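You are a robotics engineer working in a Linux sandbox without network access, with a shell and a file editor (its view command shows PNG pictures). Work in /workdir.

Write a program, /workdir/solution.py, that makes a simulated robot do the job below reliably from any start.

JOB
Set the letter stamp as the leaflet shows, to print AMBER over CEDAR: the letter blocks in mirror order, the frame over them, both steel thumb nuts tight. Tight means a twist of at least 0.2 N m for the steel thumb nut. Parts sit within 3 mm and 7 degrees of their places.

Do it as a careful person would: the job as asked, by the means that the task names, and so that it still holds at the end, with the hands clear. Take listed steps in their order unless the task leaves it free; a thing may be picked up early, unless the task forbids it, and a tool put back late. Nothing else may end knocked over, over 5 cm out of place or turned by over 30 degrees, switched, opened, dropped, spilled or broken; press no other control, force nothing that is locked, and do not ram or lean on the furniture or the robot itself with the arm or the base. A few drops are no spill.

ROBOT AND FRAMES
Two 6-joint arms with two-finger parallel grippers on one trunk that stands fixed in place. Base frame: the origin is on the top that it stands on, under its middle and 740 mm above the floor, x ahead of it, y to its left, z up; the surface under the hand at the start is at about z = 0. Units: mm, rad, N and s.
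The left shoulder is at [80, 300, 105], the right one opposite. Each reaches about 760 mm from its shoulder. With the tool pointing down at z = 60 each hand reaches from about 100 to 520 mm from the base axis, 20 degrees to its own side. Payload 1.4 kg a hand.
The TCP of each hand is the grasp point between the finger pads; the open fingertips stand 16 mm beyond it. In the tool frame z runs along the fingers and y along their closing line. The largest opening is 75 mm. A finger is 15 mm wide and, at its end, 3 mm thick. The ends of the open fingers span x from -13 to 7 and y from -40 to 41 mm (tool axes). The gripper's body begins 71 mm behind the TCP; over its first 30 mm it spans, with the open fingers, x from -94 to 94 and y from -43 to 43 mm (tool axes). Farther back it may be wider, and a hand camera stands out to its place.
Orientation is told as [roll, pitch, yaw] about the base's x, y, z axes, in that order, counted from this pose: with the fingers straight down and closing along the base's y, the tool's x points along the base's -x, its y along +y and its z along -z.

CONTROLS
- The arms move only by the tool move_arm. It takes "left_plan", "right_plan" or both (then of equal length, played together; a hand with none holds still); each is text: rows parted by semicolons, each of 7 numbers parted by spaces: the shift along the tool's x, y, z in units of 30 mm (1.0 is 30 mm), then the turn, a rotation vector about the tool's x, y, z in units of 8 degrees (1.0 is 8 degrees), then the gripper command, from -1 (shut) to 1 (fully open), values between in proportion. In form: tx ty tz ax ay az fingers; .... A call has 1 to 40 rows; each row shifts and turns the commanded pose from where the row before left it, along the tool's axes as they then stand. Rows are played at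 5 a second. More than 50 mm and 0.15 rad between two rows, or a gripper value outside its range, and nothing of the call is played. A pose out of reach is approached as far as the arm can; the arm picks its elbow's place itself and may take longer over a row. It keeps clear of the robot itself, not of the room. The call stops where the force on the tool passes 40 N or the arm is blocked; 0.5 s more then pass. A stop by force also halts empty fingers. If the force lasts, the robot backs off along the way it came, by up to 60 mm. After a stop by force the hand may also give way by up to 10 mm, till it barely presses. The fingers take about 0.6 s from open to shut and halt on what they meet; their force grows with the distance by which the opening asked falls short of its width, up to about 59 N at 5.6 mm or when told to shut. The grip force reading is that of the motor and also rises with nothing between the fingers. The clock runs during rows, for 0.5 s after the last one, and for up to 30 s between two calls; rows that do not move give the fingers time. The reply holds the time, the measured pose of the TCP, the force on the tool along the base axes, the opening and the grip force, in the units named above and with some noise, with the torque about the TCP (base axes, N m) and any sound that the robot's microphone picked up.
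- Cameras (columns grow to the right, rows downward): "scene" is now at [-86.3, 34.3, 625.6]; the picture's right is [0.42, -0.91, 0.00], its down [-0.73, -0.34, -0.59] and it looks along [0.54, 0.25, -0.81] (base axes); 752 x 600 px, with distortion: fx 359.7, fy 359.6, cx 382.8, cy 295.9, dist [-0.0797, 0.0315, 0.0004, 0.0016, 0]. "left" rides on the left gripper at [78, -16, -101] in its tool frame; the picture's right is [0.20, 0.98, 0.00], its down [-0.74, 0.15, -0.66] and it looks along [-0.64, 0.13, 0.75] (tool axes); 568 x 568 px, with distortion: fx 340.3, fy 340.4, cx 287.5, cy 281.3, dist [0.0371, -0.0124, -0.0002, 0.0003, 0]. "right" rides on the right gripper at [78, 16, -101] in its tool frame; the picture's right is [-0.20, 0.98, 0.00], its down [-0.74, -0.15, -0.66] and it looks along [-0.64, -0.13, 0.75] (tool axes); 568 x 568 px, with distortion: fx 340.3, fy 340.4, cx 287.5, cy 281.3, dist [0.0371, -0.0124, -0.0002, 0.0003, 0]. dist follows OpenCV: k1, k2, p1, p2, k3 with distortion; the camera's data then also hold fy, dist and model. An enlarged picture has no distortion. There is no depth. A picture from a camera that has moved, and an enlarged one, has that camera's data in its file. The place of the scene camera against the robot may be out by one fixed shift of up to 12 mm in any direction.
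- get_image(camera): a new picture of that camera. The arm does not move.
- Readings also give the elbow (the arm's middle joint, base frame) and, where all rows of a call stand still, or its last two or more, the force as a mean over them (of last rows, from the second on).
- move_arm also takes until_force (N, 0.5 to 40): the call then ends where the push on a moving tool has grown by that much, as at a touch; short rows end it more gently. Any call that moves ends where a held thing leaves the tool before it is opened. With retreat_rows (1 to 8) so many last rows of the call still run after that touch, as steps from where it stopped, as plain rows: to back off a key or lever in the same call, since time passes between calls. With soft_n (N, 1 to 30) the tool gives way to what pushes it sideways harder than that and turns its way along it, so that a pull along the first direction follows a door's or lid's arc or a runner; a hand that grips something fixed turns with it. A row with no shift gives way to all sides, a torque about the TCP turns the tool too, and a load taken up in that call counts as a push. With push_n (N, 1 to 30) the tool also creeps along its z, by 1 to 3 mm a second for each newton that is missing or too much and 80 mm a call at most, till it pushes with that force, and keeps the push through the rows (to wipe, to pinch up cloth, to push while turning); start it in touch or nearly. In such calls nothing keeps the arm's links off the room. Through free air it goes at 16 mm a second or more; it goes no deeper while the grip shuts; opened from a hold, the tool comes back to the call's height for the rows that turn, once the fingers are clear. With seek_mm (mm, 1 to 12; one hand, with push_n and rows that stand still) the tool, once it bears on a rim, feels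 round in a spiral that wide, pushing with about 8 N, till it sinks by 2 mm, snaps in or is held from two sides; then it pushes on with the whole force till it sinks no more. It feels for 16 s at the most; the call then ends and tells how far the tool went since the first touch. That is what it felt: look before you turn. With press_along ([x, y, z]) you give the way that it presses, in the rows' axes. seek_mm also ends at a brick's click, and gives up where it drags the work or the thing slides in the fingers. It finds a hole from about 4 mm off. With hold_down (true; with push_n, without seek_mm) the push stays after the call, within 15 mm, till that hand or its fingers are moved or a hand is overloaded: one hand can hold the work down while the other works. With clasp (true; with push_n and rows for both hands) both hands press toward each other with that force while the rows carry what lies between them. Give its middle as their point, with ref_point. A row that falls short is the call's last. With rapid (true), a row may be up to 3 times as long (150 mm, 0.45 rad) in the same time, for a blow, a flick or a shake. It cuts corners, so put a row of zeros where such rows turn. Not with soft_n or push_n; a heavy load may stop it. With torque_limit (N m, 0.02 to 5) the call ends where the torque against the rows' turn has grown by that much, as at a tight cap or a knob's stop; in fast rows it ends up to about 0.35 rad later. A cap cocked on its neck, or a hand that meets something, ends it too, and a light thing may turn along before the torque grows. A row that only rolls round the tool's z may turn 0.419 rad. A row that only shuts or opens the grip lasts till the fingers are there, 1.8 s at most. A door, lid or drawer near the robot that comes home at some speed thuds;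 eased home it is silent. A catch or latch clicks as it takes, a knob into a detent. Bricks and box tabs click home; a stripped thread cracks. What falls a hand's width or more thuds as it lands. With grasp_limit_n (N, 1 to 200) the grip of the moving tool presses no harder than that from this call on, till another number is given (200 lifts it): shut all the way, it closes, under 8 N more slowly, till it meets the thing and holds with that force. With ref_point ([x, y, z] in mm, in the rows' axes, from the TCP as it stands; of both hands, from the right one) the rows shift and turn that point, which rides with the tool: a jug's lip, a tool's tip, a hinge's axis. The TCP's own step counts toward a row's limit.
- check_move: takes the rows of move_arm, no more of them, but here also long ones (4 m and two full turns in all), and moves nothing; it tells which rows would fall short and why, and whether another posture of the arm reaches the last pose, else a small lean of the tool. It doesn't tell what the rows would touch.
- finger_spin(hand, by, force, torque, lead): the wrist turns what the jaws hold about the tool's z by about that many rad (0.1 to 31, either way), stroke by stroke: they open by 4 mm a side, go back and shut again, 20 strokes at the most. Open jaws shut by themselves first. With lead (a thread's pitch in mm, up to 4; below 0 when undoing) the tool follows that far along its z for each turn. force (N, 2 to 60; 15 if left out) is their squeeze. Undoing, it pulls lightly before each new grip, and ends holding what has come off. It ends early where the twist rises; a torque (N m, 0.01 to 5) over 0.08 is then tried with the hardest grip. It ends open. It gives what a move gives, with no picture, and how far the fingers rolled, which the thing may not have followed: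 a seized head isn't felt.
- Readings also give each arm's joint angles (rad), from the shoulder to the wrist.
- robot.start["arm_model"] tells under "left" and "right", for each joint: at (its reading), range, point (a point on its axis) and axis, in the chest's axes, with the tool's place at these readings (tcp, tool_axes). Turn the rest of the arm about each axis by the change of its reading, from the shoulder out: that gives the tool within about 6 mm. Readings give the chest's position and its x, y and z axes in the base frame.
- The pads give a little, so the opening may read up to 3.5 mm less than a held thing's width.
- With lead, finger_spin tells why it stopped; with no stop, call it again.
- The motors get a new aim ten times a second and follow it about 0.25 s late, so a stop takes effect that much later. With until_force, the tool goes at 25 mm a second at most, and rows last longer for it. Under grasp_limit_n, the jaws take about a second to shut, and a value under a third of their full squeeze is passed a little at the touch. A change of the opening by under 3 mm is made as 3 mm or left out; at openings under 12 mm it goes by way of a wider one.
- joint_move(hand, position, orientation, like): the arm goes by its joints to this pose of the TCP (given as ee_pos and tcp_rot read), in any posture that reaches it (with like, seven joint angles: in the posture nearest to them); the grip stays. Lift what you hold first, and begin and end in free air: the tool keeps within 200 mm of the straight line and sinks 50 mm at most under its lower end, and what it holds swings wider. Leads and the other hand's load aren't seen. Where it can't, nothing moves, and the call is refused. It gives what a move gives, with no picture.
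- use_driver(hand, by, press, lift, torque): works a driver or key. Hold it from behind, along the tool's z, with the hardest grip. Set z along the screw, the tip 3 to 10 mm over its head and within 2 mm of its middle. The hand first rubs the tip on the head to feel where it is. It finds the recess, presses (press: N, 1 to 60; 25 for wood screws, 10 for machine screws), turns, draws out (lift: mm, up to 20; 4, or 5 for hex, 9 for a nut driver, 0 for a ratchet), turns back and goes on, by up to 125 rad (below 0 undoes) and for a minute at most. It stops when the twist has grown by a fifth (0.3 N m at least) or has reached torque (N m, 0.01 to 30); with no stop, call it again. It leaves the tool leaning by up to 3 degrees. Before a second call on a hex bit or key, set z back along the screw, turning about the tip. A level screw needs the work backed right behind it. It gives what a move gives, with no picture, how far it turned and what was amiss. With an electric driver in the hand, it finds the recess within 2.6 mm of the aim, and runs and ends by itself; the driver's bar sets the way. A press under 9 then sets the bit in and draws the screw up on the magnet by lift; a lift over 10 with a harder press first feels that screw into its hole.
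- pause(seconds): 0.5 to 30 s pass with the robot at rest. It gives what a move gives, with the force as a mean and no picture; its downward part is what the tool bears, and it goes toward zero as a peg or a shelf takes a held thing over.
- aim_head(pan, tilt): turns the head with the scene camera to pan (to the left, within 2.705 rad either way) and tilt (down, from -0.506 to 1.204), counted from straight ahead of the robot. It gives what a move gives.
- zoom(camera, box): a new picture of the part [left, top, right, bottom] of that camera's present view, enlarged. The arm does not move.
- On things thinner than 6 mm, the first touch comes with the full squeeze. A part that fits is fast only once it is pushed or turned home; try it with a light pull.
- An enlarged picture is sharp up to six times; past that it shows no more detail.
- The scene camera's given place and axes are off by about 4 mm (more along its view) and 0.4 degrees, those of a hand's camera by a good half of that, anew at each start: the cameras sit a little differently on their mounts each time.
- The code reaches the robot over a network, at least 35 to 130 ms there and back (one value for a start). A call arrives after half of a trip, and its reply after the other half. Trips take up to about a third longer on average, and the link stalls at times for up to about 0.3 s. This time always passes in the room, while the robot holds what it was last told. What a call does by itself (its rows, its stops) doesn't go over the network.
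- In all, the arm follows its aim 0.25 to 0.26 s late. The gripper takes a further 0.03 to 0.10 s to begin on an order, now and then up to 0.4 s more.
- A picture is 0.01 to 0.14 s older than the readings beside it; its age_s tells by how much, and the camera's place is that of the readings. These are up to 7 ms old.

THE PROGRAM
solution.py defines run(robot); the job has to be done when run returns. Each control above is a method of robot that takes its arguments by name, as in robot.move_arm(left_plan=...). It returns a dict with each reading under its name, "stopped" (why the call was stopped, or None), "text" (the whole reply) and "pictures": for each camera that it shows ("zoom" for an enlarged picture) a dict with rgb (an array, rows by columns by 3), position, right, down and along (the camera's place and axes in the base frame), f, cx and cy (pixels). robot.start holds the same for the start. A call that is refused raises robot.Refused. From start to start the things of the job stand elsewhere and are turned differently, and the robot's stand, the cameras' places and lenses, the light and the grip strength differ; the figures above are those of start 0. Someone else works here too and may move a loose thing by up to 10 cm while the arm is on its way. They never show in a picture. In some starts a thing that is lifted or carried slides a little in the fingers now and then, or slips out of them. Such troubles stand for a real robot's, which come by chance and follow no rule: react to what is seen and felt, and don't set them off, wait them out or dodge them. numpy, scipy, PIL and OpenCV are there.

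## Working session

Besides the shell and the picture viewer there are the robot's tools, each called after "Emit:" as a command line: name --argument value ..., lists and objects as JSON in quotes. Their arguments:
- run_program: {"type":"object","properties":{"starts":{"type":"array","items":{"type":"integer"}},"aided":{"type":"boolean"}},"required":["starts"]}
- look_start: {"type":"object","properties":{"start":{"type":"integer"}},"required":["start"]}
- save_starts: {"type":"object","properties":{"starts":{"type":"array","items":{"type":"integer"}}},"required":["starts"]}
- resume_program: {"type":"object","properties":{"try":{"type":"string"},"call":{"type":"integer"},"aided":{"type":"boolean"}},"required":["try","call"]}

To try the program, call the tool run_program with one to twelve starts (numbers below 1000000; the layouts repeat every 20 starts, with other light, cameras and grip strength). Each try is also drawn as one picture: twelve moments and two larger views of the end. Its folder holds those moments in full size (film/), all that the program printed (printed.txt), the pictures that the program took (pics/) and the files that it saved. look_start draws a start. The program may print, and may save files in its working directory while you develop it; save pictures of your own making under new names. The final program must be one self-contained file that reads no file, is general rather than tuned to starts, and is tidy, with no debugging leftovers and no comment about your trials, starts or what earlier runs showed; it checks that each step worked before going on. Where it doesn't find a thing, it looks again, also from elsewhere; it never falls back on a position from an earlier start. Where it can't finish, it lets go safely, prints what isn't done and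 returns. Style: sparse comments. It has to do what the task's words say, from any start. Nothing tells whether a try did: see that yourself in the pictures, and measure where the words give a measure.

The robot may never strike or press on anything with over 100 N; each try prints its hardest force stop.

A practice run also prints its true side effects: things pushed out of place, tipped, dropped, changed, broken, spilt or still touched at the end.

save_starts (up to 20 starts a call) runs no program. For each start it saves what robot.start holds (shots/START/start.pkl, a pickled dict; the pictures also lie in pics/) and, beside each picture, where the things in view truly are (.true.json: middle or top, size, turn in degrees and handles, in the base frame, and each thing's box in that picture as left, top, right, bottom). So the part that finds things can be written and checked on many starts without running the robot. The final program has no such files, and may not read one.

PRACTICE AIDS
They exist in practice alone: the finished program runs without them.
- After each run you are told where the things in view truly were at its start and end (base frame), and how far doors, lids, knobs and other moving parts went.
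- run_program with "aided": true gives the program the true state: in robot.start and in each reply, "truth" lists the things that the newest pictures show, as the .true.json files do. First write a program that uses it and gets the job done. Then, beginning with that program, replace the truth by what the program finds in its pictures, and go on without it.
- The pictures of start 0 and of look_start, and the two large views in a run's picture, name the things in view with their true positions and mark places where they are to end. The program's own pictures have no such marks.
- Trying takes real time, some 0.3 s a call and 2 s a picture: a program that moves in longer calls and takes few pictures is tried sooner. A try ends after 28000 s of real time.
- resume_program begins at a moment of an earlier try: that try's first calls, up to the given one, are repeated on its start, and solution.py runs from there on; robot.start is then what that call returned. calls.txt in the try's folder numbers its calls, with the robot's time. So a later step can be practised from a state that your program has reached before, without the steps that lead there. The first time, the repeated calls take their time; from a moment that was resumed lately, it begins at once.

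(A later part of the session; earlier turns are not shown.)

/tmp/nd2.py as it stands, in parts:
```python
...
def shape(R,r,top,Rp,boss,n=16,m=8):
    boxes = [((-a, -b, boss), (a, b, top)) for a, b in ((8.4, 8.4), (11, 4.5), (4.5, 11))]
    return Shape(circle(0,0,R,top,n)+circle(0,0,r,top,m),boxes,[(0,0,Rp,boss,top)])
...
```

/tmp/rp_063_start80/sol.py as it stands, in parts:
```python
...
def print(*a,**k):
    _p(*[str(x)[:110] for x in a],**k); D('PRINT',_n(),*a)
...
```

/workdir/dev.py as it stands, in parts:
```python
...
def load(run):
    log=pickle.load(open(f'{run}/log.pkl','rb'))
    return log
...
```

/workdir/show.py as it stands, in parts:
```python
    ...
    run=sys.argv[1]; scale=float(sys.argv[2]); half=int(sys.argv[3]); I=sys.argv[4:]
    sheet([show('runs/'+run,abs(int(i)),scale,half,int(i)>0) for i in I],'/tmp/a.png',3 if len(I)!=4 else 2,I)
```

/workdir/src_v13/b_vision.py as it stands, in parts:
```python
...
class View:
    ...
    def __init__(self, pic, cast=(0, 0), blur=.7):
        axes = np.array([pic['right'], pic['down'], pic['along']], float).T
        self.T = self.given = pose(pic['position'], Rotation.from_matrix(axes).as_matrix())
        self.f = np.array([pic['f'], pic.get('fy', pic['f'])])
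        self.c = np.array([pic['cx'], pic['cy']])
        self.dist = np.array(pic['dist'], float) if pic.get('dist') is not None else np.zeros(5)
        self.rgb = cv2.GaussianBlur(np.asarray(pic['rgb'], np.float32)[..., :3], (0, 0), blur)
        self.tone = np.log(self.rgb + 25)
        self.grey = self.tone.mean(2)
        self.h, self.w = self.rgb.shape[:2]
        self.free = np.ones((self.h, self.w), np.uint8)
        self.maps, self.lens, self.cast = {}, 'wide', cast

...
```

Emit:
run_program --starts '[100,101,102,104,105,106,107,108,109,110,117,137]'

```text
start 100: the program ran to its end; ended at 1088 s after 538 calls; force stops 0; side effects: none; picture: runs/066_start100/film.png
truly, at the start (base frame, mm): brass letter holder middle [258.0, 111.0, 21.0], turned -88.0 degrees; letter a middle [396.0, 174.0, 19.0], turned -91.0 degrees; letter a middle [395.0, 132.0, 19.0], turned -91.0 degrees; letter b middle [395.0, 90.0, 19.0], turned -91.0 degrees; letter c middle [394.0, 48.0, 19.0], turned -91.0 degrees; letter d middle [393.0, 6.0, 19.0], turned -91.0 degrees; letter e middle [392.0, -36.0, 19.0], turned -91.0 degrees; letter e middle [391.0, -78.0, 19.0], turned -91.0 degrees; letter m middle [351.0, 91.0, 19.0], turned -91.0 degrees; letter r middle [349.0, 7.0, 19.0], turned -91.0 degrees; letter r middle [348.0, -35.0, 19.0], turned -91.0 degrees; locking frame middle [453.0, 107.0, 21.0], turned -91.0 degrees; steel thumb nut middle [451.0, -11.0, 14.0], turned 89.0 degrees; steel thumb nut middle [450.0, -69.0, 14.0], turned 89.0 degrees; mould pipe middle [433.0, -225.0, 50.0], turned -90.0 degrees; mould pipe middle [343.0, -225.0, 50.0], turned -90.0 degrees
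truly, at the end (base frame, mm): brass letter holder middle [258.0, 111.0, 21.0], turned -89.0 degrees; letter a middle [240.0, 127.0, 25.0], turned -89.0 degrees; letter a middle [275.0, 80.0, 25.0], turned -89.0 degrees; letter b middle [275.0, 111.0, 25.0], turned -89.0 degrees; letter c middle [242.0, 80.0, 25.0], turned -89.0 degrees; letter d middle [241.0, 111.0, 25.0], turned -88.0 degrees; letter e middle [274.0, 127.0, 25.0], turned -90.0 degrees; letter e middle [241.0, 95.0, 25.0], turned -89.0 degrees; letter m middle [275.0, 96.0, 25.0], turned -89.0 degrees; letter r middle [274.0, 143.0, 25.0], turned -89.0 degrees; letter r middle [240.0, 142.0, 25.0], turned -89.0 degrees; locking frame middle [257.0, 112.0, 24.0], turned -89.0 degrees; steel thumb nut middle [256.0, 175.0, 35.0], turned 77.0 degrees; steel thumb nut middle [259.0, 47.0, 35.0], turned 17.0 degrees; cross divider middle [262.0, 390.0, 29.0], turned -90.0 degrees; cross divider middle [228.0, 390.0, 29.0], turned -90.0 degrees
Done: the stamp is set and both nuts are tight.

start 101: the program ran to its end; ended at 1220 s after 566 calls; force stops 0; side effects: none; picture: runs/066_start101/film.png
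truly, at the start (base frame, mm): brass letter holder middle [199.0, -12.0, 21.0], turned 132.0 degrees; letter a middle [399.0, 49.0, 19.0], turned -87.0 degrees; letter a middle [401.0, 7.0, 19.0], turned -87.0 degrees; letter b middle [403.0, -35.0, 19.0], turned -87.0 degrees; letter c middle [406.0, -77.0, 19.0], turned -87.0 degrees; letter d middle [408.0, -118.0, 19.0], turned -87.0 degrees; letter e middle [410.0, -160.0, 19.0], turned -87.0 degrees; letter e middle [412.0, -202.0, 19.0], turned -87.0 degrees; letter m middle [359.0, -37.0, 19.0], turned -87.0 degrees; letter r middle [364.0, -121.0, 19.0], turned -87.0 degrees; letter r middle [366.0, -163.0, 19.0], turned -87.0 degrees; locking frame middle [460.0, -14.0, 21.0], turned -87.0 degrees; steel thumb nut middle [466.0, -132.0, 14.0], turned 93.0 degrees; steel thumb nut middle [469.0, -189.0, 14.0], turned 93.0 degrees; mould pipe middle [433.0, -325.0, 50.0], turned -90.0 degrees; long divider middle [398.0, 290.0, 29.0], turned -90.0 degrees
truly, at the end (base frame, mm): brass letter holder middle [199.0, -12.0, 21.0], turned 132.0 degrees; letter a middle [222.0, -13.0, 25.0], turned 132.0 degrees; letter a middle [166.0, -1.0, 25.0], turned 131.0 degrees; letter b middle [186.0, -24.0, 25.0], turned 132.0 degrees; letter c middle [191.0, 22.0, 25.0], turned 132.0 degrees; letter d middle [211.0, -1.0, 25.0], turned 132.0 degrees; letter e middle [197.0, -35.0, 25.0], turned 132.0 degrees; letter e middle [201.0, 10.0, 25.0], turned 132.0 degrees; letter m middle [176.0, -12.0, 25.0], turned 132.0 degrees; letter r middle [207.0, -47.0, 25.0], turned 132.0 degrees; letter r middle [232.0, -24.0, 25.0], turned 131.0 degrees; locking frame middle [199.0, -12.0, 24.0], turned -48.0 degrees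; steel thumb nut middle [242.0, -60.0, 35.0], turned 85.0 degrees; steel thumb nut middle [156.0, 35.0, 35.0], turned 85.0 degrees; mould pipe middle [253.0, -325.0, 50.0], turned -90.0 degrees; mould pipe middle [343.0, -325.0, 50.0], turned -90.0 degrees
Done: the stamp is set and both nuts are tight.

start 102: the program ran to its end; ended at 1500 s after 717 calls; force stops 0; side effects: none; picture: runs/066_start102/film.png
truly, at the start (base frame, mm): brass letter holder middle [262.0, 91.0, 21.0], turned 94.0 degrees; letter a middle [406.0, 76.0, 19.0], turned -90.0 degrees; letter a middle [406.0, 34.0, 19.0], turned -90.0 degrees; letter b middle [406.0, -8.0, 19.0], turned -90.0 degrees; letter c middle [406.0, -50.0, 19.0], turned -90.0 degrees; letter d middle [406.0, -92.0, 19.0], turned -90.0 degrees; letter e middle [406.0, -134.0, 19.0], turned -90.0 degrees; letter e middle [406.0, -176.0, 19.0], turned -90.0 degrees; letter m middle [362.0, -8.0, 19.0], turned -90.0 degrees; letter r middle [362.0, -92.0, 19.0], turned -90.0 degrees; letter r middle [362.0, -134.0, 19.0], turned -90.0 degrees; locking frame middle [464.0, 10.0, 21.0], turned -90.0 degrees; steel thumb nut middle [464.0, -108.0, 14.0], turned 90.0 degrees; steel thumb nut middle [464.0, -166.0, 14.0], turned 90.0 degrees; mould pipe middle [433.0, -325.0, 50.0], turned -90.0 degrees; mould pipe middle [343.0, -325.0, 50.0], turned -90.0 degrees
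truly, at the end (base frame, mm): brass letter holder middle [262.0, 91.0, 21.0], turned 94.0 degrees; letter a middle [280.0, 77.0, 25.0], turned 95.0 degrees; letter a middle [243.0, 121.0, 25.0], turned 94.0 degrees; letter b middle [245.0, 90.0, 25.0], turned 94.0 degrees; letter c middle [276.0, 123.0, 25.0], turned 94.0 degrees; letter d middle [278.0, 92.0, 25.0], turned 94.0 degrees; letter e middle [278.0, 107.0, 25.0], turned 94.0 degrees; letter e middle [246.0, 74.0, 25.0], turned 94.0 degrees; letter m middle [244.0, 105.0, 25.0], turned 94.0 degrees; letter r middle [281.0, 61.0, 25.0], turned 94.0 degrees; letter r middle [247.0, 59.0, 25.0], turned 94.0 degrees; locking frame middle [262.0, 91.0, 24.0], turned -86.0 degrees; steel thumb nut middle [257.0, 155.0, 35.0], turned 73.0 degrees; steel thumb nut middle [266.0, 27.0, 35.0], turned 77.0 degrees; mould pipe middle [253.0, -325.0, 50.0], turned -90.0 degrees; mould pipe middle [343.0, -325.0, 50.0], turned -90.0 degrees
Done: the stamp is set and both nuts are tight.

start 104: the program ran to its end; ended at 1442 s after 687 calls; force stops 0; side effects: none; picture: runs/066_start104/film.png
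truly, at the start (base frame, mm): brass letter holder middle [156.0, -15.0, 21.0], turned 126.0 degrees; letter a middle [358.0, 88.0, 19.0], turned -82.0 degrees; letter a middle [364.0, 46.0, 19.0], turned -82.0 degrees; letter b middle [370.0, 4.0, 19.0], turned -82.0 degrees; letter c middle [375.0, -37.0, 19.0], turned -82.0 degrees; letter d middle [381.0, -79.0, 19.0], turned -82.0 degrees; letter e middle [387.0, -120.0, 19.0], turned -82.0 degrees; letter e middle [392.0, -162.0, 19.0], turned -82.0 degrees; letter m middle [326.0, -1.0, 19.0], turned -82.0 degrees; letter r middle [337.0, -85.0, 19.0], turned -82.0 degrees; letter r middle [343.0, -126.0, 19.0], turned -82.0 degrees; locking frame middle [425.0, 30.0, 21.0], turned -82.0 degrees; steel thumb nut middle [441.0, -87.0, 14.0], turned 98.0 degrees; steel thumb nut middle [448.0, -144.0, 14.0], turned 98.0 degrees; mould pipe middle [433.0, -325.0, 50.0], turned -90.0 degrees; mould pipe middle [343.0, -325.0, 50.0], turned -90.0 degrees
truly, at the end (base frame, mm): brass letter holder middle [157.0, -14.0, 21.0], turned 125.0 degrees; letter a middle [180.0, -17.0, 25.0], turned 125.0 degrees; letter a middle [125.0, 2.0, 25.0], turned 124.0 degrees; letter b middle [143.0, -24.0, 25.0], turned 125.0 degrees; letter c middle [153.0, 21.0, 25.0], turned 125.0 degrees; letter d middle [171.0, -4.0, 25.0], turned 125.0 degrees; letter e middle [162.0, 8.0, 25.0], turned 125.0 degrees; letter e middle [152.0, -37.0, 25.0], turned 125.0 degrees; letter m middle [134.0, -11.0, 25.0], turned 125.0 degrees; letter r middle [188.0, -30.0, 25.0], turned 125.0 degrees; letter r middle [160.0, -49.0, 25.0], turned 125.0 degrees; locking frame middle [157.0, -15.0, 24.0], turned -56.0 degrees; steel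 thumb nut middle [120.0, 39.0, 35.0], turned 84.0 degrees; steel thumb nut middle [193.0, -67.0, 35.0], turned 86.0 degrees; mould pipe middle [253.0, -325.0, 50.0], turned -90.0 degrees; mould pipe middle [343.0, -325.0, 50.0], turned -90.0 degrees
Done: the stamp is set and both nuts are tight.

start 105: the program ran to its end; ended at 1671 s after 807 calls; force stops 0; side effects: none; picture: runs/066_start105/film.png
truly, at the start (base frame, mm): brass letter holder middle [156.0, -19.0, 21.0], turned 158.0 degrees; letter a middle [347.0, 151.0, 19.0], turned -84.0 degrees; letter a middle [352.0, 109.0, 19.0], turned -84.0 degrees; letter b middle [357.0, 67.0, 19.0], turned -84.0 degrees; letter c middle [361.0, 26.0, 19.0], turned -84.0 degrees; letter d middle [366.0, -16.0, 19.0], turned -84.0 degrees; letter e middle [370.0, -58.0, 19.0], turned -84.0 degrees; letter e middle [375.0, -100.0, 19.0], turned -84.0 degrees; letter m middle [313.0, 63.0, 19.0], turned -84.0 degrees; letter r middle [322.0, -21.0, 19.0], turned -84.0 degrees; letter r middle [327.0, -63.0, 19.0], turned -84.0 degrees; locking frame middle [412.0, 92.0, 21.0], turned -84.0 degrees; steel thumb nut middle [425.0, -26.0, 14.0], turned 96.0 degrees; steel thumb nut middle [431.0, -83.0, 14.0], turned 96.0 degrees; mould pipe middle [433.0, -225.0, 50.0], turned -90.0 degrees; mould pipe middle [343.0, -225.0, 50.0], turned -90.0 degrees
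truly, at the end (base frame, mm): brass letter holder middle [158.0, -16.0, 21.0], turned 161.0 degrees; letter a middle [178.0, -5.0, 25.0], turned 161.0 degrees; letter a middle [123.0, -21.0, 25.0], turned 161.0 degrees; letter b middle [152.0, -32.0, 25.0], turned 161.0 degrees; letter c middle [134.0, 10.0, 25.0], turned 161.0 degrees; letter d middle [164.0, 0.0, 25.0], turned 161.0 degrees; letter e middle [149.0, 5.0, 25.0], turned 161.0 degrees; letter e middle [167.0, -37.0, 25.0], turned 161.0 degrees; letter m middle [138.0, -26.0, 25.0], turned 161.0 degrees; letter r middle [182.0, -42.0, 25.0], turned 161.0 degrees; letter r middle [193.0, -10.0, 25.0], turned 161.0 degrees; locking frame middle [158.0, -15.0, 24.0], turned -19.0 degrees; steel thumb nut middle [97.0, 5.0, 35.0], turned 56.0 degrees; steel thumb nut middle [218.0, -37.0, 35.0], turned 57.0 degrees; cross divider middle [262.0, 390.0, 29.0], turned -90.0 degrees; cross divider middle [228.0, 390.0, 29.0], turned -90.0 degrees
Done: the stamp is set and both nuts are tight.

start 106: the program ran to its end; ended at 1134 s after 535 calls; force stops 0; side effects: none; picture: runs/066_start106/film.png
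truly, at the start (base frame, mm): brass letter holder middle [167.0, 106.0, 21.0], turned -126.0 degrees; letter a middle [348.0, 341.0, 19.0], turned -91.0 degrees; letter a middle [347.0, 299.0, 19.0], turned -91.0 degrees; letter b middle [346.0, 257.0, 19.0], turned -91.0 degrees; letter c middle [345.0, 215.0, 19.0], turned -91.0 degrees; letter d middle [344.0, 173.0, 19.0], turned -91.0 degrees; letter e middle [343.0, 131.0, 19.0], turned -91.0 degrees; letter e middle [342.0, 89.0, 19.0], turned -91.0 degrees; letter m middle [302.0, 258.0, 19.0], turned -91.0 degrees; letter r middle [300.0, 174.0, 19.0], turned -91.0 degrees; letter r middle [299.0, 132.0, 19.0], turned -91.0 degrees; locking frame middle [404.0, 274.0, 21.0], turned -91.0 degrees; steel thumb nut middle [401.0, 156.0, 14.0], turned 89.0 degrees; steel thumb nut middle [400.0, 98.0, 14.0], turned 89.0 degrees; letter l middle [303.0, 300.0, 19.0], turned -91.0 degrees; letter k middle [304.0, 342.0, 19.0], turned -91.0 degrees
truly, at the end (base frame, mm): brass letter holder middle [167.0, 105.0, 21.0], turned -126.0 degrees; letter a middle [162.0, 127.0, 25.0], turned -126.0 degrees; letter a middle [163.0, 70.0, 25.0], turned -126.0 degrees; letter b middle [181.0, 95.0, 25.0], turned -126.0 degrees; letter c middle [135.0, 89.0, 25.0], turned -125.0 degrees; letter d middle [153.0, 115.0, 25.0], turned -126.0 degrees; letter e middle [190.0, 108.0, 25.0], turned -126.0 degrees; letter e middle [144.0, 102.0, 25.0], turned -126.0 degrees; letter m middle [172.0, 83.0, 25.0], turned -126.0 degrees; letter r middle [199.0, 120.0, 25.0], turned -126.0 degrees; letter r middle [172.0, 140.0, 25.0], turned -126.0 degrees; locking frame middle [167.0, 105.0, 24.0], turned -126.0 degrees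; steel thumb nut middle [204.0, 157.0, 35.0], turned 3.0 degrees; steel thumb nut middle [130.0, 53.0, 35.0], turned 4.0 degrees; letter k middle [304.0, 342.0, 19.0], turned -91.0 degrees; letter l middle [303.0, 300.0, 19.0], turned -91.0 degrees
Done: the stamp is set and both nuts are tight.

start 107: the program ran to its end; ended at 1259 s after 618 calls; force stops 0; side effects: none; picture: runs/066_start107/film.png
truly, at the start (base frame, mm): brass letter holder middle [200.0, 49.0, 21.0], turned 5.0 degrees; letter a middle [386.0, 133.0, 19.0], turned -86.0 degrees; letter a middle [389.0, 91.0, 19.0], turned -86.0 degrees; letter b middle [392.0, 49.0, 19.0], turned -86.0 degrees; letter c middle [395.0, 7.0, 19.0], turned -86.0 degrees; letter d middle [398.0, -34.0, 19.0], turned -86.0 degrees; letter e middle [400.0, -76.0, 19.0], turned -86.0 degrees; letter e middle [403.0, -118.0, 19.0], turned -86.0 degrees; letter m middle [348.0, 46.0, 19.0], turned -86.0 degrees; letter r middle [354.0, -38.0, 19.0], turned -86.0 degrees; letter r middle [357.0, -79.0, 19.0], turned -86.0 degrees; locking frame middle [448.0, 71.0, 21.0], turned -86.0 degrees; steel thumb nut middle [456.0, -46.0, 14.0], turned 94.0 degrees; steel thumb nut middle [461.0, -104.0, 14.0], turned 94.0 degrees; mould pipe middle [433.0, -225.0, 50.0], turned -90.0 degrees; mould pipe middle [343.0, -225.0, 50.0], turned -90.0 degrees
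truly, at the end (base frame, mm): brass letter holder middle [200.0, 49.0, 21.0], turned 5.0 degrees; letter a middle [186.0, 31.0, 25.0], turned 5.0 degrees; letter a middle [230.0, 68.0, 25.0], turned 5.0 degrees; letter b middle [199.0, 66.0, 25.0], turned 5.0 degrees; letter c middle [233.0, 35.0, 25.0], turned 5.0 degrees; letter d middle [202.0, 32.0, 25.0], turned 5.0 degrees; letter e middle [184.0, 64.0, 25.0], turned 5.0 degrees; letter e middle [218.0, 33.0, 25.0], turned 5.0 degrees; letter m middle [215.0, 67.0, 25.0], turned 4.0 degrees; letter r middle [168.0, 63.0, 25.0], turned 5.0 degrees; letter r middle [171.0, 29.0, 25.0], turned 4.0 degrees; locking frame middle [201.0, 48.0, 24.0], turned -175.0 degrees; steel thumb nut middle [137.0, 44.0, 35.0], turned 81.0 degrees; steel thumb nut middle [264.0, 54.0, 35.0], turned 108.0 degrees; cross divider middle [262.0, 390.0, 29.0], turned -90.0 degrees; cross divider middle [228.0, 390.0, 29.0], turned -90.0 degrees
Done: the stamp is set and both nuts are tight.

start 108: the program ran to its end; ended at 1507 s after 768 calls; force stops 0; side effects: none; picture: runs/066_start108/film.png
truly, at the start (base frame, mm): brass letter holder middle [207.0, 205.0, 21.0], turned 92.0 degrees; letter a middle [363.0, 269.0, 19.0], turned -93.0 degrees; letter a middle [360.0, 227.0, 19.0], turned -93.0 degrees; letter b middle [358.0, 186.0, 19.0], turned -93.0 degrees; letter c middle [356.0, 144.0, 19.0], turned -93.0 degrees; letter d middle [353.0, 102.0, 19.0], turned -93.0 degrees; letter e middle [351.0, 60.0, 19.0], turned -93.0 degrees; letter e middle [348.0, 18.0, 19.0], turned -93.0 degrees; letter m middle [314.0, 188.0, 19.0], turned -93.0 degrees; letter r middle [309.0,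 104.0, 19.0], turned -93.0 degrees; letter r middle [307.0, 62.0, 19.0], turned -93.0 degrees; locking frame middle [417.0, 200.0, 21.0], turned -93.0 degrees; steel thumb nut middle [410.0, 82.0, 14.0], turned 87.0 degrees; steel thumb nut middle [407.0, 24.0, 14.0], turned 87.0 degrees; letter k middle [319.0, 272.0, 19.0], turned -93.0 degrees; letter l middle [317.0, 230.0, 19.0], turned -93.0 degrees
truly, at the end (base frame, mm): brass letter holder middle [206.0, 206.0, 21.0], turned 93.0 degrees; letter a middle [224.0, 191.0, 25.0], turned 94.0 degrees; letter a middle [187.0, 236.0, 25.0], turned 93.0 degrees; letter b middle [189.0, 205.0, 25.0], turned 93.0 degrees; letter c middle [222.0, 237.0, 25.0], turned 93.0 degrees; letter d middle [223.0, 206.0, 25.0], turned 93.0 degrees; letter e middle [190.0, 189.0, 25.0], turned 94.0 degrees; letter e middle [222.0, 222.0, 25.0], turned 94.0 degrees; letter m middle [188.0, 220.0, 25.0], turned 93.0 degrees; letter r middle [191.0, 173.0, 25.0], turned 93.0 degrees; letter r middle [225.0, 176.0, 25.0], turned 94.0 degrees; locking frame middle [206.0, 205.0, 24.0], turned -86.0 degrees; steel thumb nut middle [210.0, 142.0, 35.0], turned 72.0 degrees; steel thumb nut middle [203.0, 269.0, 35.0], turned -171.0 degrees; letter k middle [319.0, 272.0, 19.0], turned -93.0 degrees; letter l middle [317.0, 230.0, 19.0], turned -93.0 degrees
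Done: the stamp is set and both nuts are tight.

start 109: the program ran to its end; ended at 1403 s after 657 calls; force stops 0; side effects: none; picture: runs/066_start109/film.png
truly, at the start (base frame, mm): brass letter holder middle [198.0, 38.0, 21.0], turned 95.0 degrees; letter a middle [350.0, 277.0, 19.0], turned -89.0 degrees; letter a middle [351.0, 235.0, 19.0], turned -89.0 degrees; letter b middle [351.0, 193.0, 19.0], turned -89.0 degrees; letter c middle [352.0, 151.0, 19.0], turned -89.0 degrees; letter d middle [352.0, 109.0, 19.0], turned -89.0 degrees; letter e middle [353.0, 67.0, 19.0], turned -89.0 degrees; letter e middle [354.0, 26.0, 19.0], turned -89.0 degrees; letter m middle [307.0, 193.0, 19.0], turned -89.0 degrees; letter r middle [308.0, 109.0, 19.0], turned -89.0 degrees; letter r middle [309.0, 67.0, 19.0], turned -89.0 degrees; locking frame middle [409.0, 212.0, 21.0], turned -89.0 degrees; steel thumb nut middle [411.0, 94.0, 14.0], turned 91.0 degrees; steel thumb nut middle [411.0, 36.0, 14.0], turned 91.0 degrees; end cup middle [373.0, -260.0, 11.0], turned -90.0 degrees; mould pipe middle [383.0, -175.0, 50.0], turned -90.0 degrees
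truly, at the end (base frame, mm): brass letter holder middle [198.0, 38.0, 21.0], turned 95.0 degrees; letter a middle [216.0, 24.0, 25.0], turned 96.0 degrees; letter a middle [178.0, 68.0, 25.0], turned 95.0 degrees; letter b middle [181.0, 37.0, 25.0], turned 96.0 degrees; letter c middle [212.0, 71.0, 25.0], turned 94.0 degrees; letter d middle [215.0, 40.0, 25.0], turned 95.0 degrees; letter e middle [183.0, 21.0, 25.0], turned 96.0 degrees; letter e middle [214.0, 56.0, 25.0], turned 95.0 degrees; letter m middle [180.0, 52.0, 25.0], turned 96.0 degrees; letter r middle [184.0, 6.0, 25.0], turned 94.0 degrees; letter r middle [218.0, 9.0, 25.0], turned 96.0 degrees; locking frame middle [199.0, 39.0, 24.0], turned 96.0 degrees; steel thumb nut middle [204.0, -25.0, 35.0], turned 79.0 degrees; steel thumb nut middle [192.0, 102.0, 35.0], turned 76.0 degrees; cross divider middle [246.0, 440.0, 29.0], turned -90.0 degrees; cross divider middle [280.0, 440.0, 29.0], turned -90.0 degrees
Done: the stamp is set and both nuts are tight.

start 110: the program ran to its end; ended at 1322 s after 622 calls; force stops 0; side effects: none; picture: runs/066_start110/film.png
truly, at the start (base frame, mm): brass letter holder middle [174.0, -24.0, 21.0], turned -35.0 degrees; letter a middle [400.0, 112.0, 19.0], turned -94.0 degrees; letter a middle [397.0, 70.0, 19.0], turned -94.0 degrees; letter b middle [394.0, 28.0, 19.0], turned -94.0 degrees; letter c middle [391.0, -14.0, 19.0], turned -94.0 degrees; letter d middle [388.0, -56.0, 19.0], turned -94.0 degrees; letter e middle [385.0, -98.0, 19.0], turned -94.0 degrees; letter e middle [383.0, -140.0, 19.0], turned -94.0 degrees; letter m middle [350.0, 31.0, 19.0], turned -94.0 degrees; letter r middle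 [344.0, -53.0, 19.0], turned -94.0 degrees; letter r middle [342.0, -95.0, 19.0], turned -94.0 degrees; locking frame middle [453.0, 42.0, 21.0], turned -94.0 degrees; steel thumb nut middle [445.0, -76.0, 14.0], turned 86.0 degrees; steel thumb nut middle [441.0, -134.0, 14.0], turned 86.0 degrees; mould pipe middle [433.0, -225.0, 50.0], turned -90.0 degrees; mould pipe middle [343.0, -225.0, 50.0], turned -90.0 degrees
truly, at the end (base frame, mm): brass letter holder middle [174.0, -24.0, 21.0], turned -35.0 degrees; letter a middle [152.0, -29.0, 25.0], turned -35.0 degrees; letter a middle [210.0, -28.0, 25.0], turned -34.0 degrees; letter b middle [184.0, -10.0, 25.0], turned -36.0 degrees; letter c middle [190.0, -56.0, 25.0], turned -35.0 degrees; letter d middle [165.0, -38.0, 25.0], turned -35.0 degrees; letter e middle [177.0, -47.0, 25.0], turned -35.0 degrees; letter e middle [171.0, -1.0, 25.0], turned -35.0 degrees; letter m middle [197.0, -19.0, 25.0], turned -35.0 degrees; letter r middle [158.0, 8.0, 25.0], turned -34.0 degrees; letter r middle [139.0, -20.0, 25.0], turned -35.0 degrees; locking frame middle [175.0, -24.0, 24.0], turned -35.0 degrees; steel thumb nut middle [227.0, -60.0, 35.0], turned 48.0 degrees; steel thumb nut middle [121.0, 13.0, 35.0], turned 92.0 degrees; cross divider middle [262.0, 390.0, 29.0], turned -90.0 degrees; cross divider middle [228.0, 390.0, 29.0], turned -90.0 degrees
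Looking again: the tray is not where it was
Done: the stamp is set and both nuts are tight.

start 117: the program ran to its end; ended at 1242 s after 588 calls; force stops 0; side effects: none; picture: runs/066_start117/film.png
truly, at the start (base frame, mm): brass letter holder middle [146.0, -117.0, 21.0], turned 151.0 degrees; letter a middle [370.0, -6.0, 19.0], turned -85.0 degrees; letter a middle [373.0, -48.0, 19.0], turned -85.0 degrees; letter b middle [376.0, -90.0, 19.0], turned -85.0 degrees; letter c middle [380.0, -131.0, 19.0], turned -85.0 degrees; letter d middle [383.0, -173.0, 19.0], turned -85.0 degrees; letter e middle [386.0, -215.0, 19.0], turned -85.0 degrees; letter e middle [390.0, -257.0, 19.0], turned -85.0 degrees; letter m middle [333.0, -93.0, 19.0], turned -85.0 degrees; letter r middle [339.0, -177.0, 19.0], turned -85.0 degrees; letter r middle [343.0, -219.0, 19.0], turned -85.0 degrees; locking frame middle [433.0, -67.0, 21.0], turned -85.0 degrees; steel thumb nut middle [442.0, -185.0, 14.0], turned 95.0 degrees; steel thumb nut middle [447.0, -242.0, 14.0], turned 95.0 degrees; letter t middle [346.0, -261.0, 19.0], turned -85.0 degrees; long divider middle [398.0, 190.0, 29.0], turned -90.0 degrees
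truly, at the end (base frame, mm): brass letter holder middle [149.0, -116.0, 21.0], turned 148.0 degrees; letter a middle [171.0, -110.0, 25.0], turned 148.0 degrees; letter a middle [113.0, -114.0, 25.0], turned 148.0 degrees; letter b middle [140.0, -130.0, 25.0], turned 148.0 degrees; letter c middle [131.0, -85.0, 25.0], turned 147.0 degrees; letter d middle [158.0, -101.0, 25.0], turned 148.0 degrees; letter e middle [145.0, -93.0, 25.0], turned 148.0 degrees; letter e middle [153.0, -139.0, 25.0], turned 148.0 degrees; letter m middle [126.0, -122.0, 25.0], turned 148.0 degrees; letter r middle [166.0, -147.0, 25.0], turned 149.0 degrees; letter r middle [184.0, -118.0, 25.0], turned 148.0 degrees; locking frame middle [149.0, -116.0, 24.0], turned -32.0 degrees; steel thumb nut middle [203.0, -150.0, 35.0], turned 100.0 degrees; steel thumb nut middle [94.0, -82.0, 35.0], turned 72.0 degrees; mould pipe middle [253.0, -425.0, 50.0], turned -90.0 degrees; mould pipe middle [343.0, -425.0, 50.0], turned -90.0 degrees
Done: the stamp is set and both nuts are tight.

start 137: the program ran to its end; ended at 1347 s after 618 calls; force stops 0; side effects: none; picture: runs/066_start137/film.png
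truly, at the start (base frame, mm): brass letter holder middle [146.0, -117.0, 21.0], turned 151.0 degrees; letter a middle [370.0, -6.0, 19.0], turned -85.0 degrees; letter a middle [373.0, -48.0, 19.0], turned -85.0 degrees; letter b middle [376.0, -90.0, 19.0], turned -85.0 degrees; letter c middle [380.0, -131.0, 19.0], turned -85.0 degrees; letter d middle [383.0, -173.0, 19.0], turned -85.0 degrees; letter e middle [386.0, -215.0, 19.0], turned -85.0 degrees; letter e middle [390.0, -257.0, 19.0], turned -85.0 degrees; letter m middle [333.0, -93.0, 19.0], turned -85.0 degrees; letter r middle [339.0, -177.0, 19.0], turned -85.0 degrees; letter r middle [343.0, -219.0, 19.0], turned -85.0 degrees; locking frame middle [433.0, -67.0, 21.0], turned -85.0 degrees; steel thumb nut middle [442.0, -185.0, 14.0], turned 95.0 degrees; steel thumb nut middle [447.0, -242.0, 14.0], turned 95.0 degrees; letter t middle [346.0, -261.0, 19.0], turned -85.0 degrees; long divider middle [398.0, 190.0, 29.0], turned -90.0 degrees
truly, at the end (base frame, mm): brass letter holder middle [149.0, -112.0, 21.0], turned 150.0 degrees; letter a middle [171.0, -105.0, 25.0], turned 150.0 degrees; letter a middle [113.0, -111.0, 25.0], turned 150.0 degrees; letter b middle [141.0, -127.0, 25.0], turned 149.0 degrees; letter c middle [131.0, -82.0, 25.0], turned 150.0 degrees; letter d middle [158.0, -98.0, 25.0], turned 150.0 degrees; letter e middle [144.0, -90.0, 25.0], turned 150.0 degrees; letter e middle [154.0, -135.0, 25.0], turned 150.0 degrees; letter m middle [127.0, -119.0, 25.0], turned 150.0 degrees; letter r middle [168.0, -143.0, 25.0], turned 149.0 degrees; letter r middle [185.0, -114.0, 25.0], turned 150.0 degrees; locking frame middle [150.0, -113.0, 24.0], turned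 -31.0 degrees; steel thumb nut middle [204.0, -145.0, 35.0], turned 105.0 degrees; steel thumb nut middle [94.0, -80.0, 35.0], turned 74.0 degrees; mould pipe middle [253.0, -425.0, 50.0], turned -90.0 degrees; mould pipe middle [343.0, -425.0, 50.0], turned -90.0 degrees
Done: the stamp is set and both nuts are tight.
```

View /workdir/runs/066_start137/film.png

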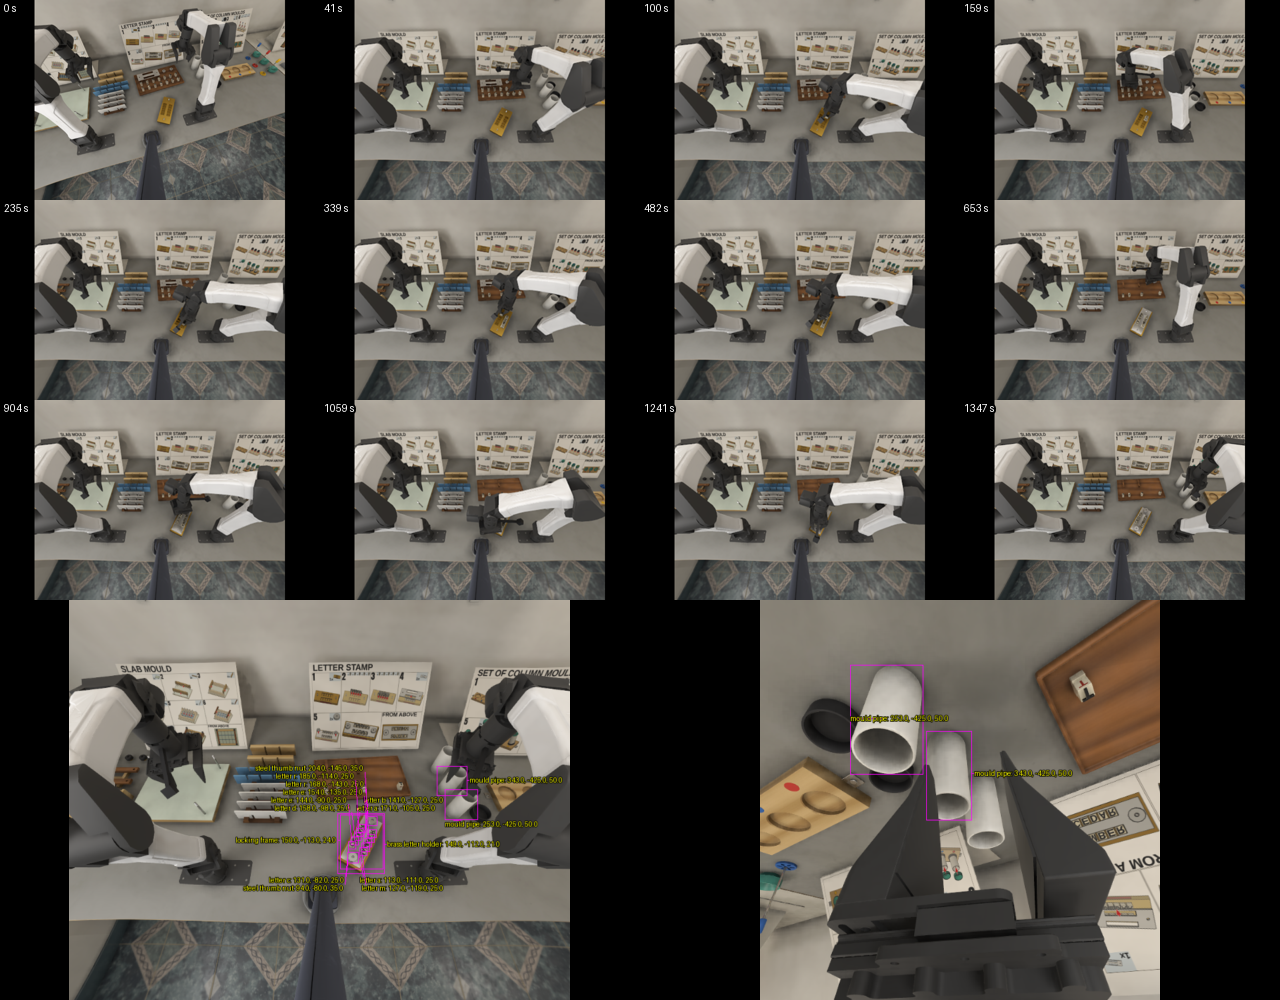

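```bash
cd /workdir; ls runs/066_start137 runs/066_start137/film; cat runs/066_start137/printed.txt; tail -5 runs/066_start137/calls.txt; ls runs/066_start137/pics | tail -8
```

```text
runs/066_start137:
calls.txt
film
film.png
pics
printed.txt
solution.py

runs/066_start137/film:
00_0s.png
01_41s.png
02_100s.png
03_159s.png
04_235s.png
05_339s.png
06_482s.png
07_653s.png
08_904s.png
09_1059s.png
10_1241s.png
11_1347s.png
Done: the stamp is set and both nuts are tight.
614 1340.4 s get_image
615 1340.8 s zoom
616 1341.5 s zoom
617 1342.8 s zoom
618 1346.9 s zoom
668_zoom.json
668_zoom.png
669_zoom.json
669_zoom.png
670_zoom.json
670_zoom.png
671_zoom.json
671_zoom.png
```

```bash
cd /workdir && cat > /tmp/ends.py <<'EOF'
import glob,json,sys,numpy as np,cv2,re,math
from PIL import Image
H={100:(258,111,-89),101:(199,-12,132),102:(262,91,94),104:(157,-14,125),105:(158,-16,161),106:(167,105,-126),107:(200,49,5),108:(206,206,93),109:(198,38,95),110:(174,-24,-35),117:(149,-116,148),137:(149,-112,150)}
tiles=[]
for s,(x,y,a) in H.items():
    best=None
    for f in sorted(glob.glob('runs/066_start%d/pics/*_zoom.json'%s))[-5:]:
        j=json.load(open(f)); im=np.array(Image.open(f[:-4]+'png').convert('RGB'))
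        j=j.get('camera',j) if isinstance(j.get('camera'),dict) else j
        if best is None and s==100: print(list(j))
        P=np.array(j['position']); R=np.array([j['right'],j['down'],j['along']])
        u,v=np.meshgrid(np.linspace(-95,95,420),np.linspace(55,-55,243))
        c,sn=math.cos(math.radians(a)),math.sin(math.radians(a))
        W=np.stack([x+c*u-sn*v,y+sn*u+c*v,np.full_like(u,36)],-1)
        L=(W-P)@R.T; U=j['f']*L[...,0]/L[...,2]+j['cx']; V=j['f']*L[...,1]/L[...,2]+j['cy']
        inside=((U>0)&(V>0)&(U<im.shape[1])&(V<im.shape[0])).mean()*(1+j['f']/1e5)
        if best is None or inside>best[0]: best=inside,cv2.remap(im,U.astype('f4'),V.astype('f4'),cv2.INTER_CUBIC)
    t=best[1]; cv2.putText(t,str(s),(3,15),0,.55,(255,255,0),2); tiles.append(t)
Image.fromarray(np.vstack([np.hstack(tiles[i:i+3]) for i in range(0,12,3)])).save('/tmp/a.png')
im=Image.open('runs/066_start137/film/11_1347s.png'); print(im.size)
EOF
./py /tmp/ends.py; ls pics | head -20
```

```text
['position', 'right', 'down', 'along', 'f', 'cx', 'cy', 'age_s']
(640, 400)
```

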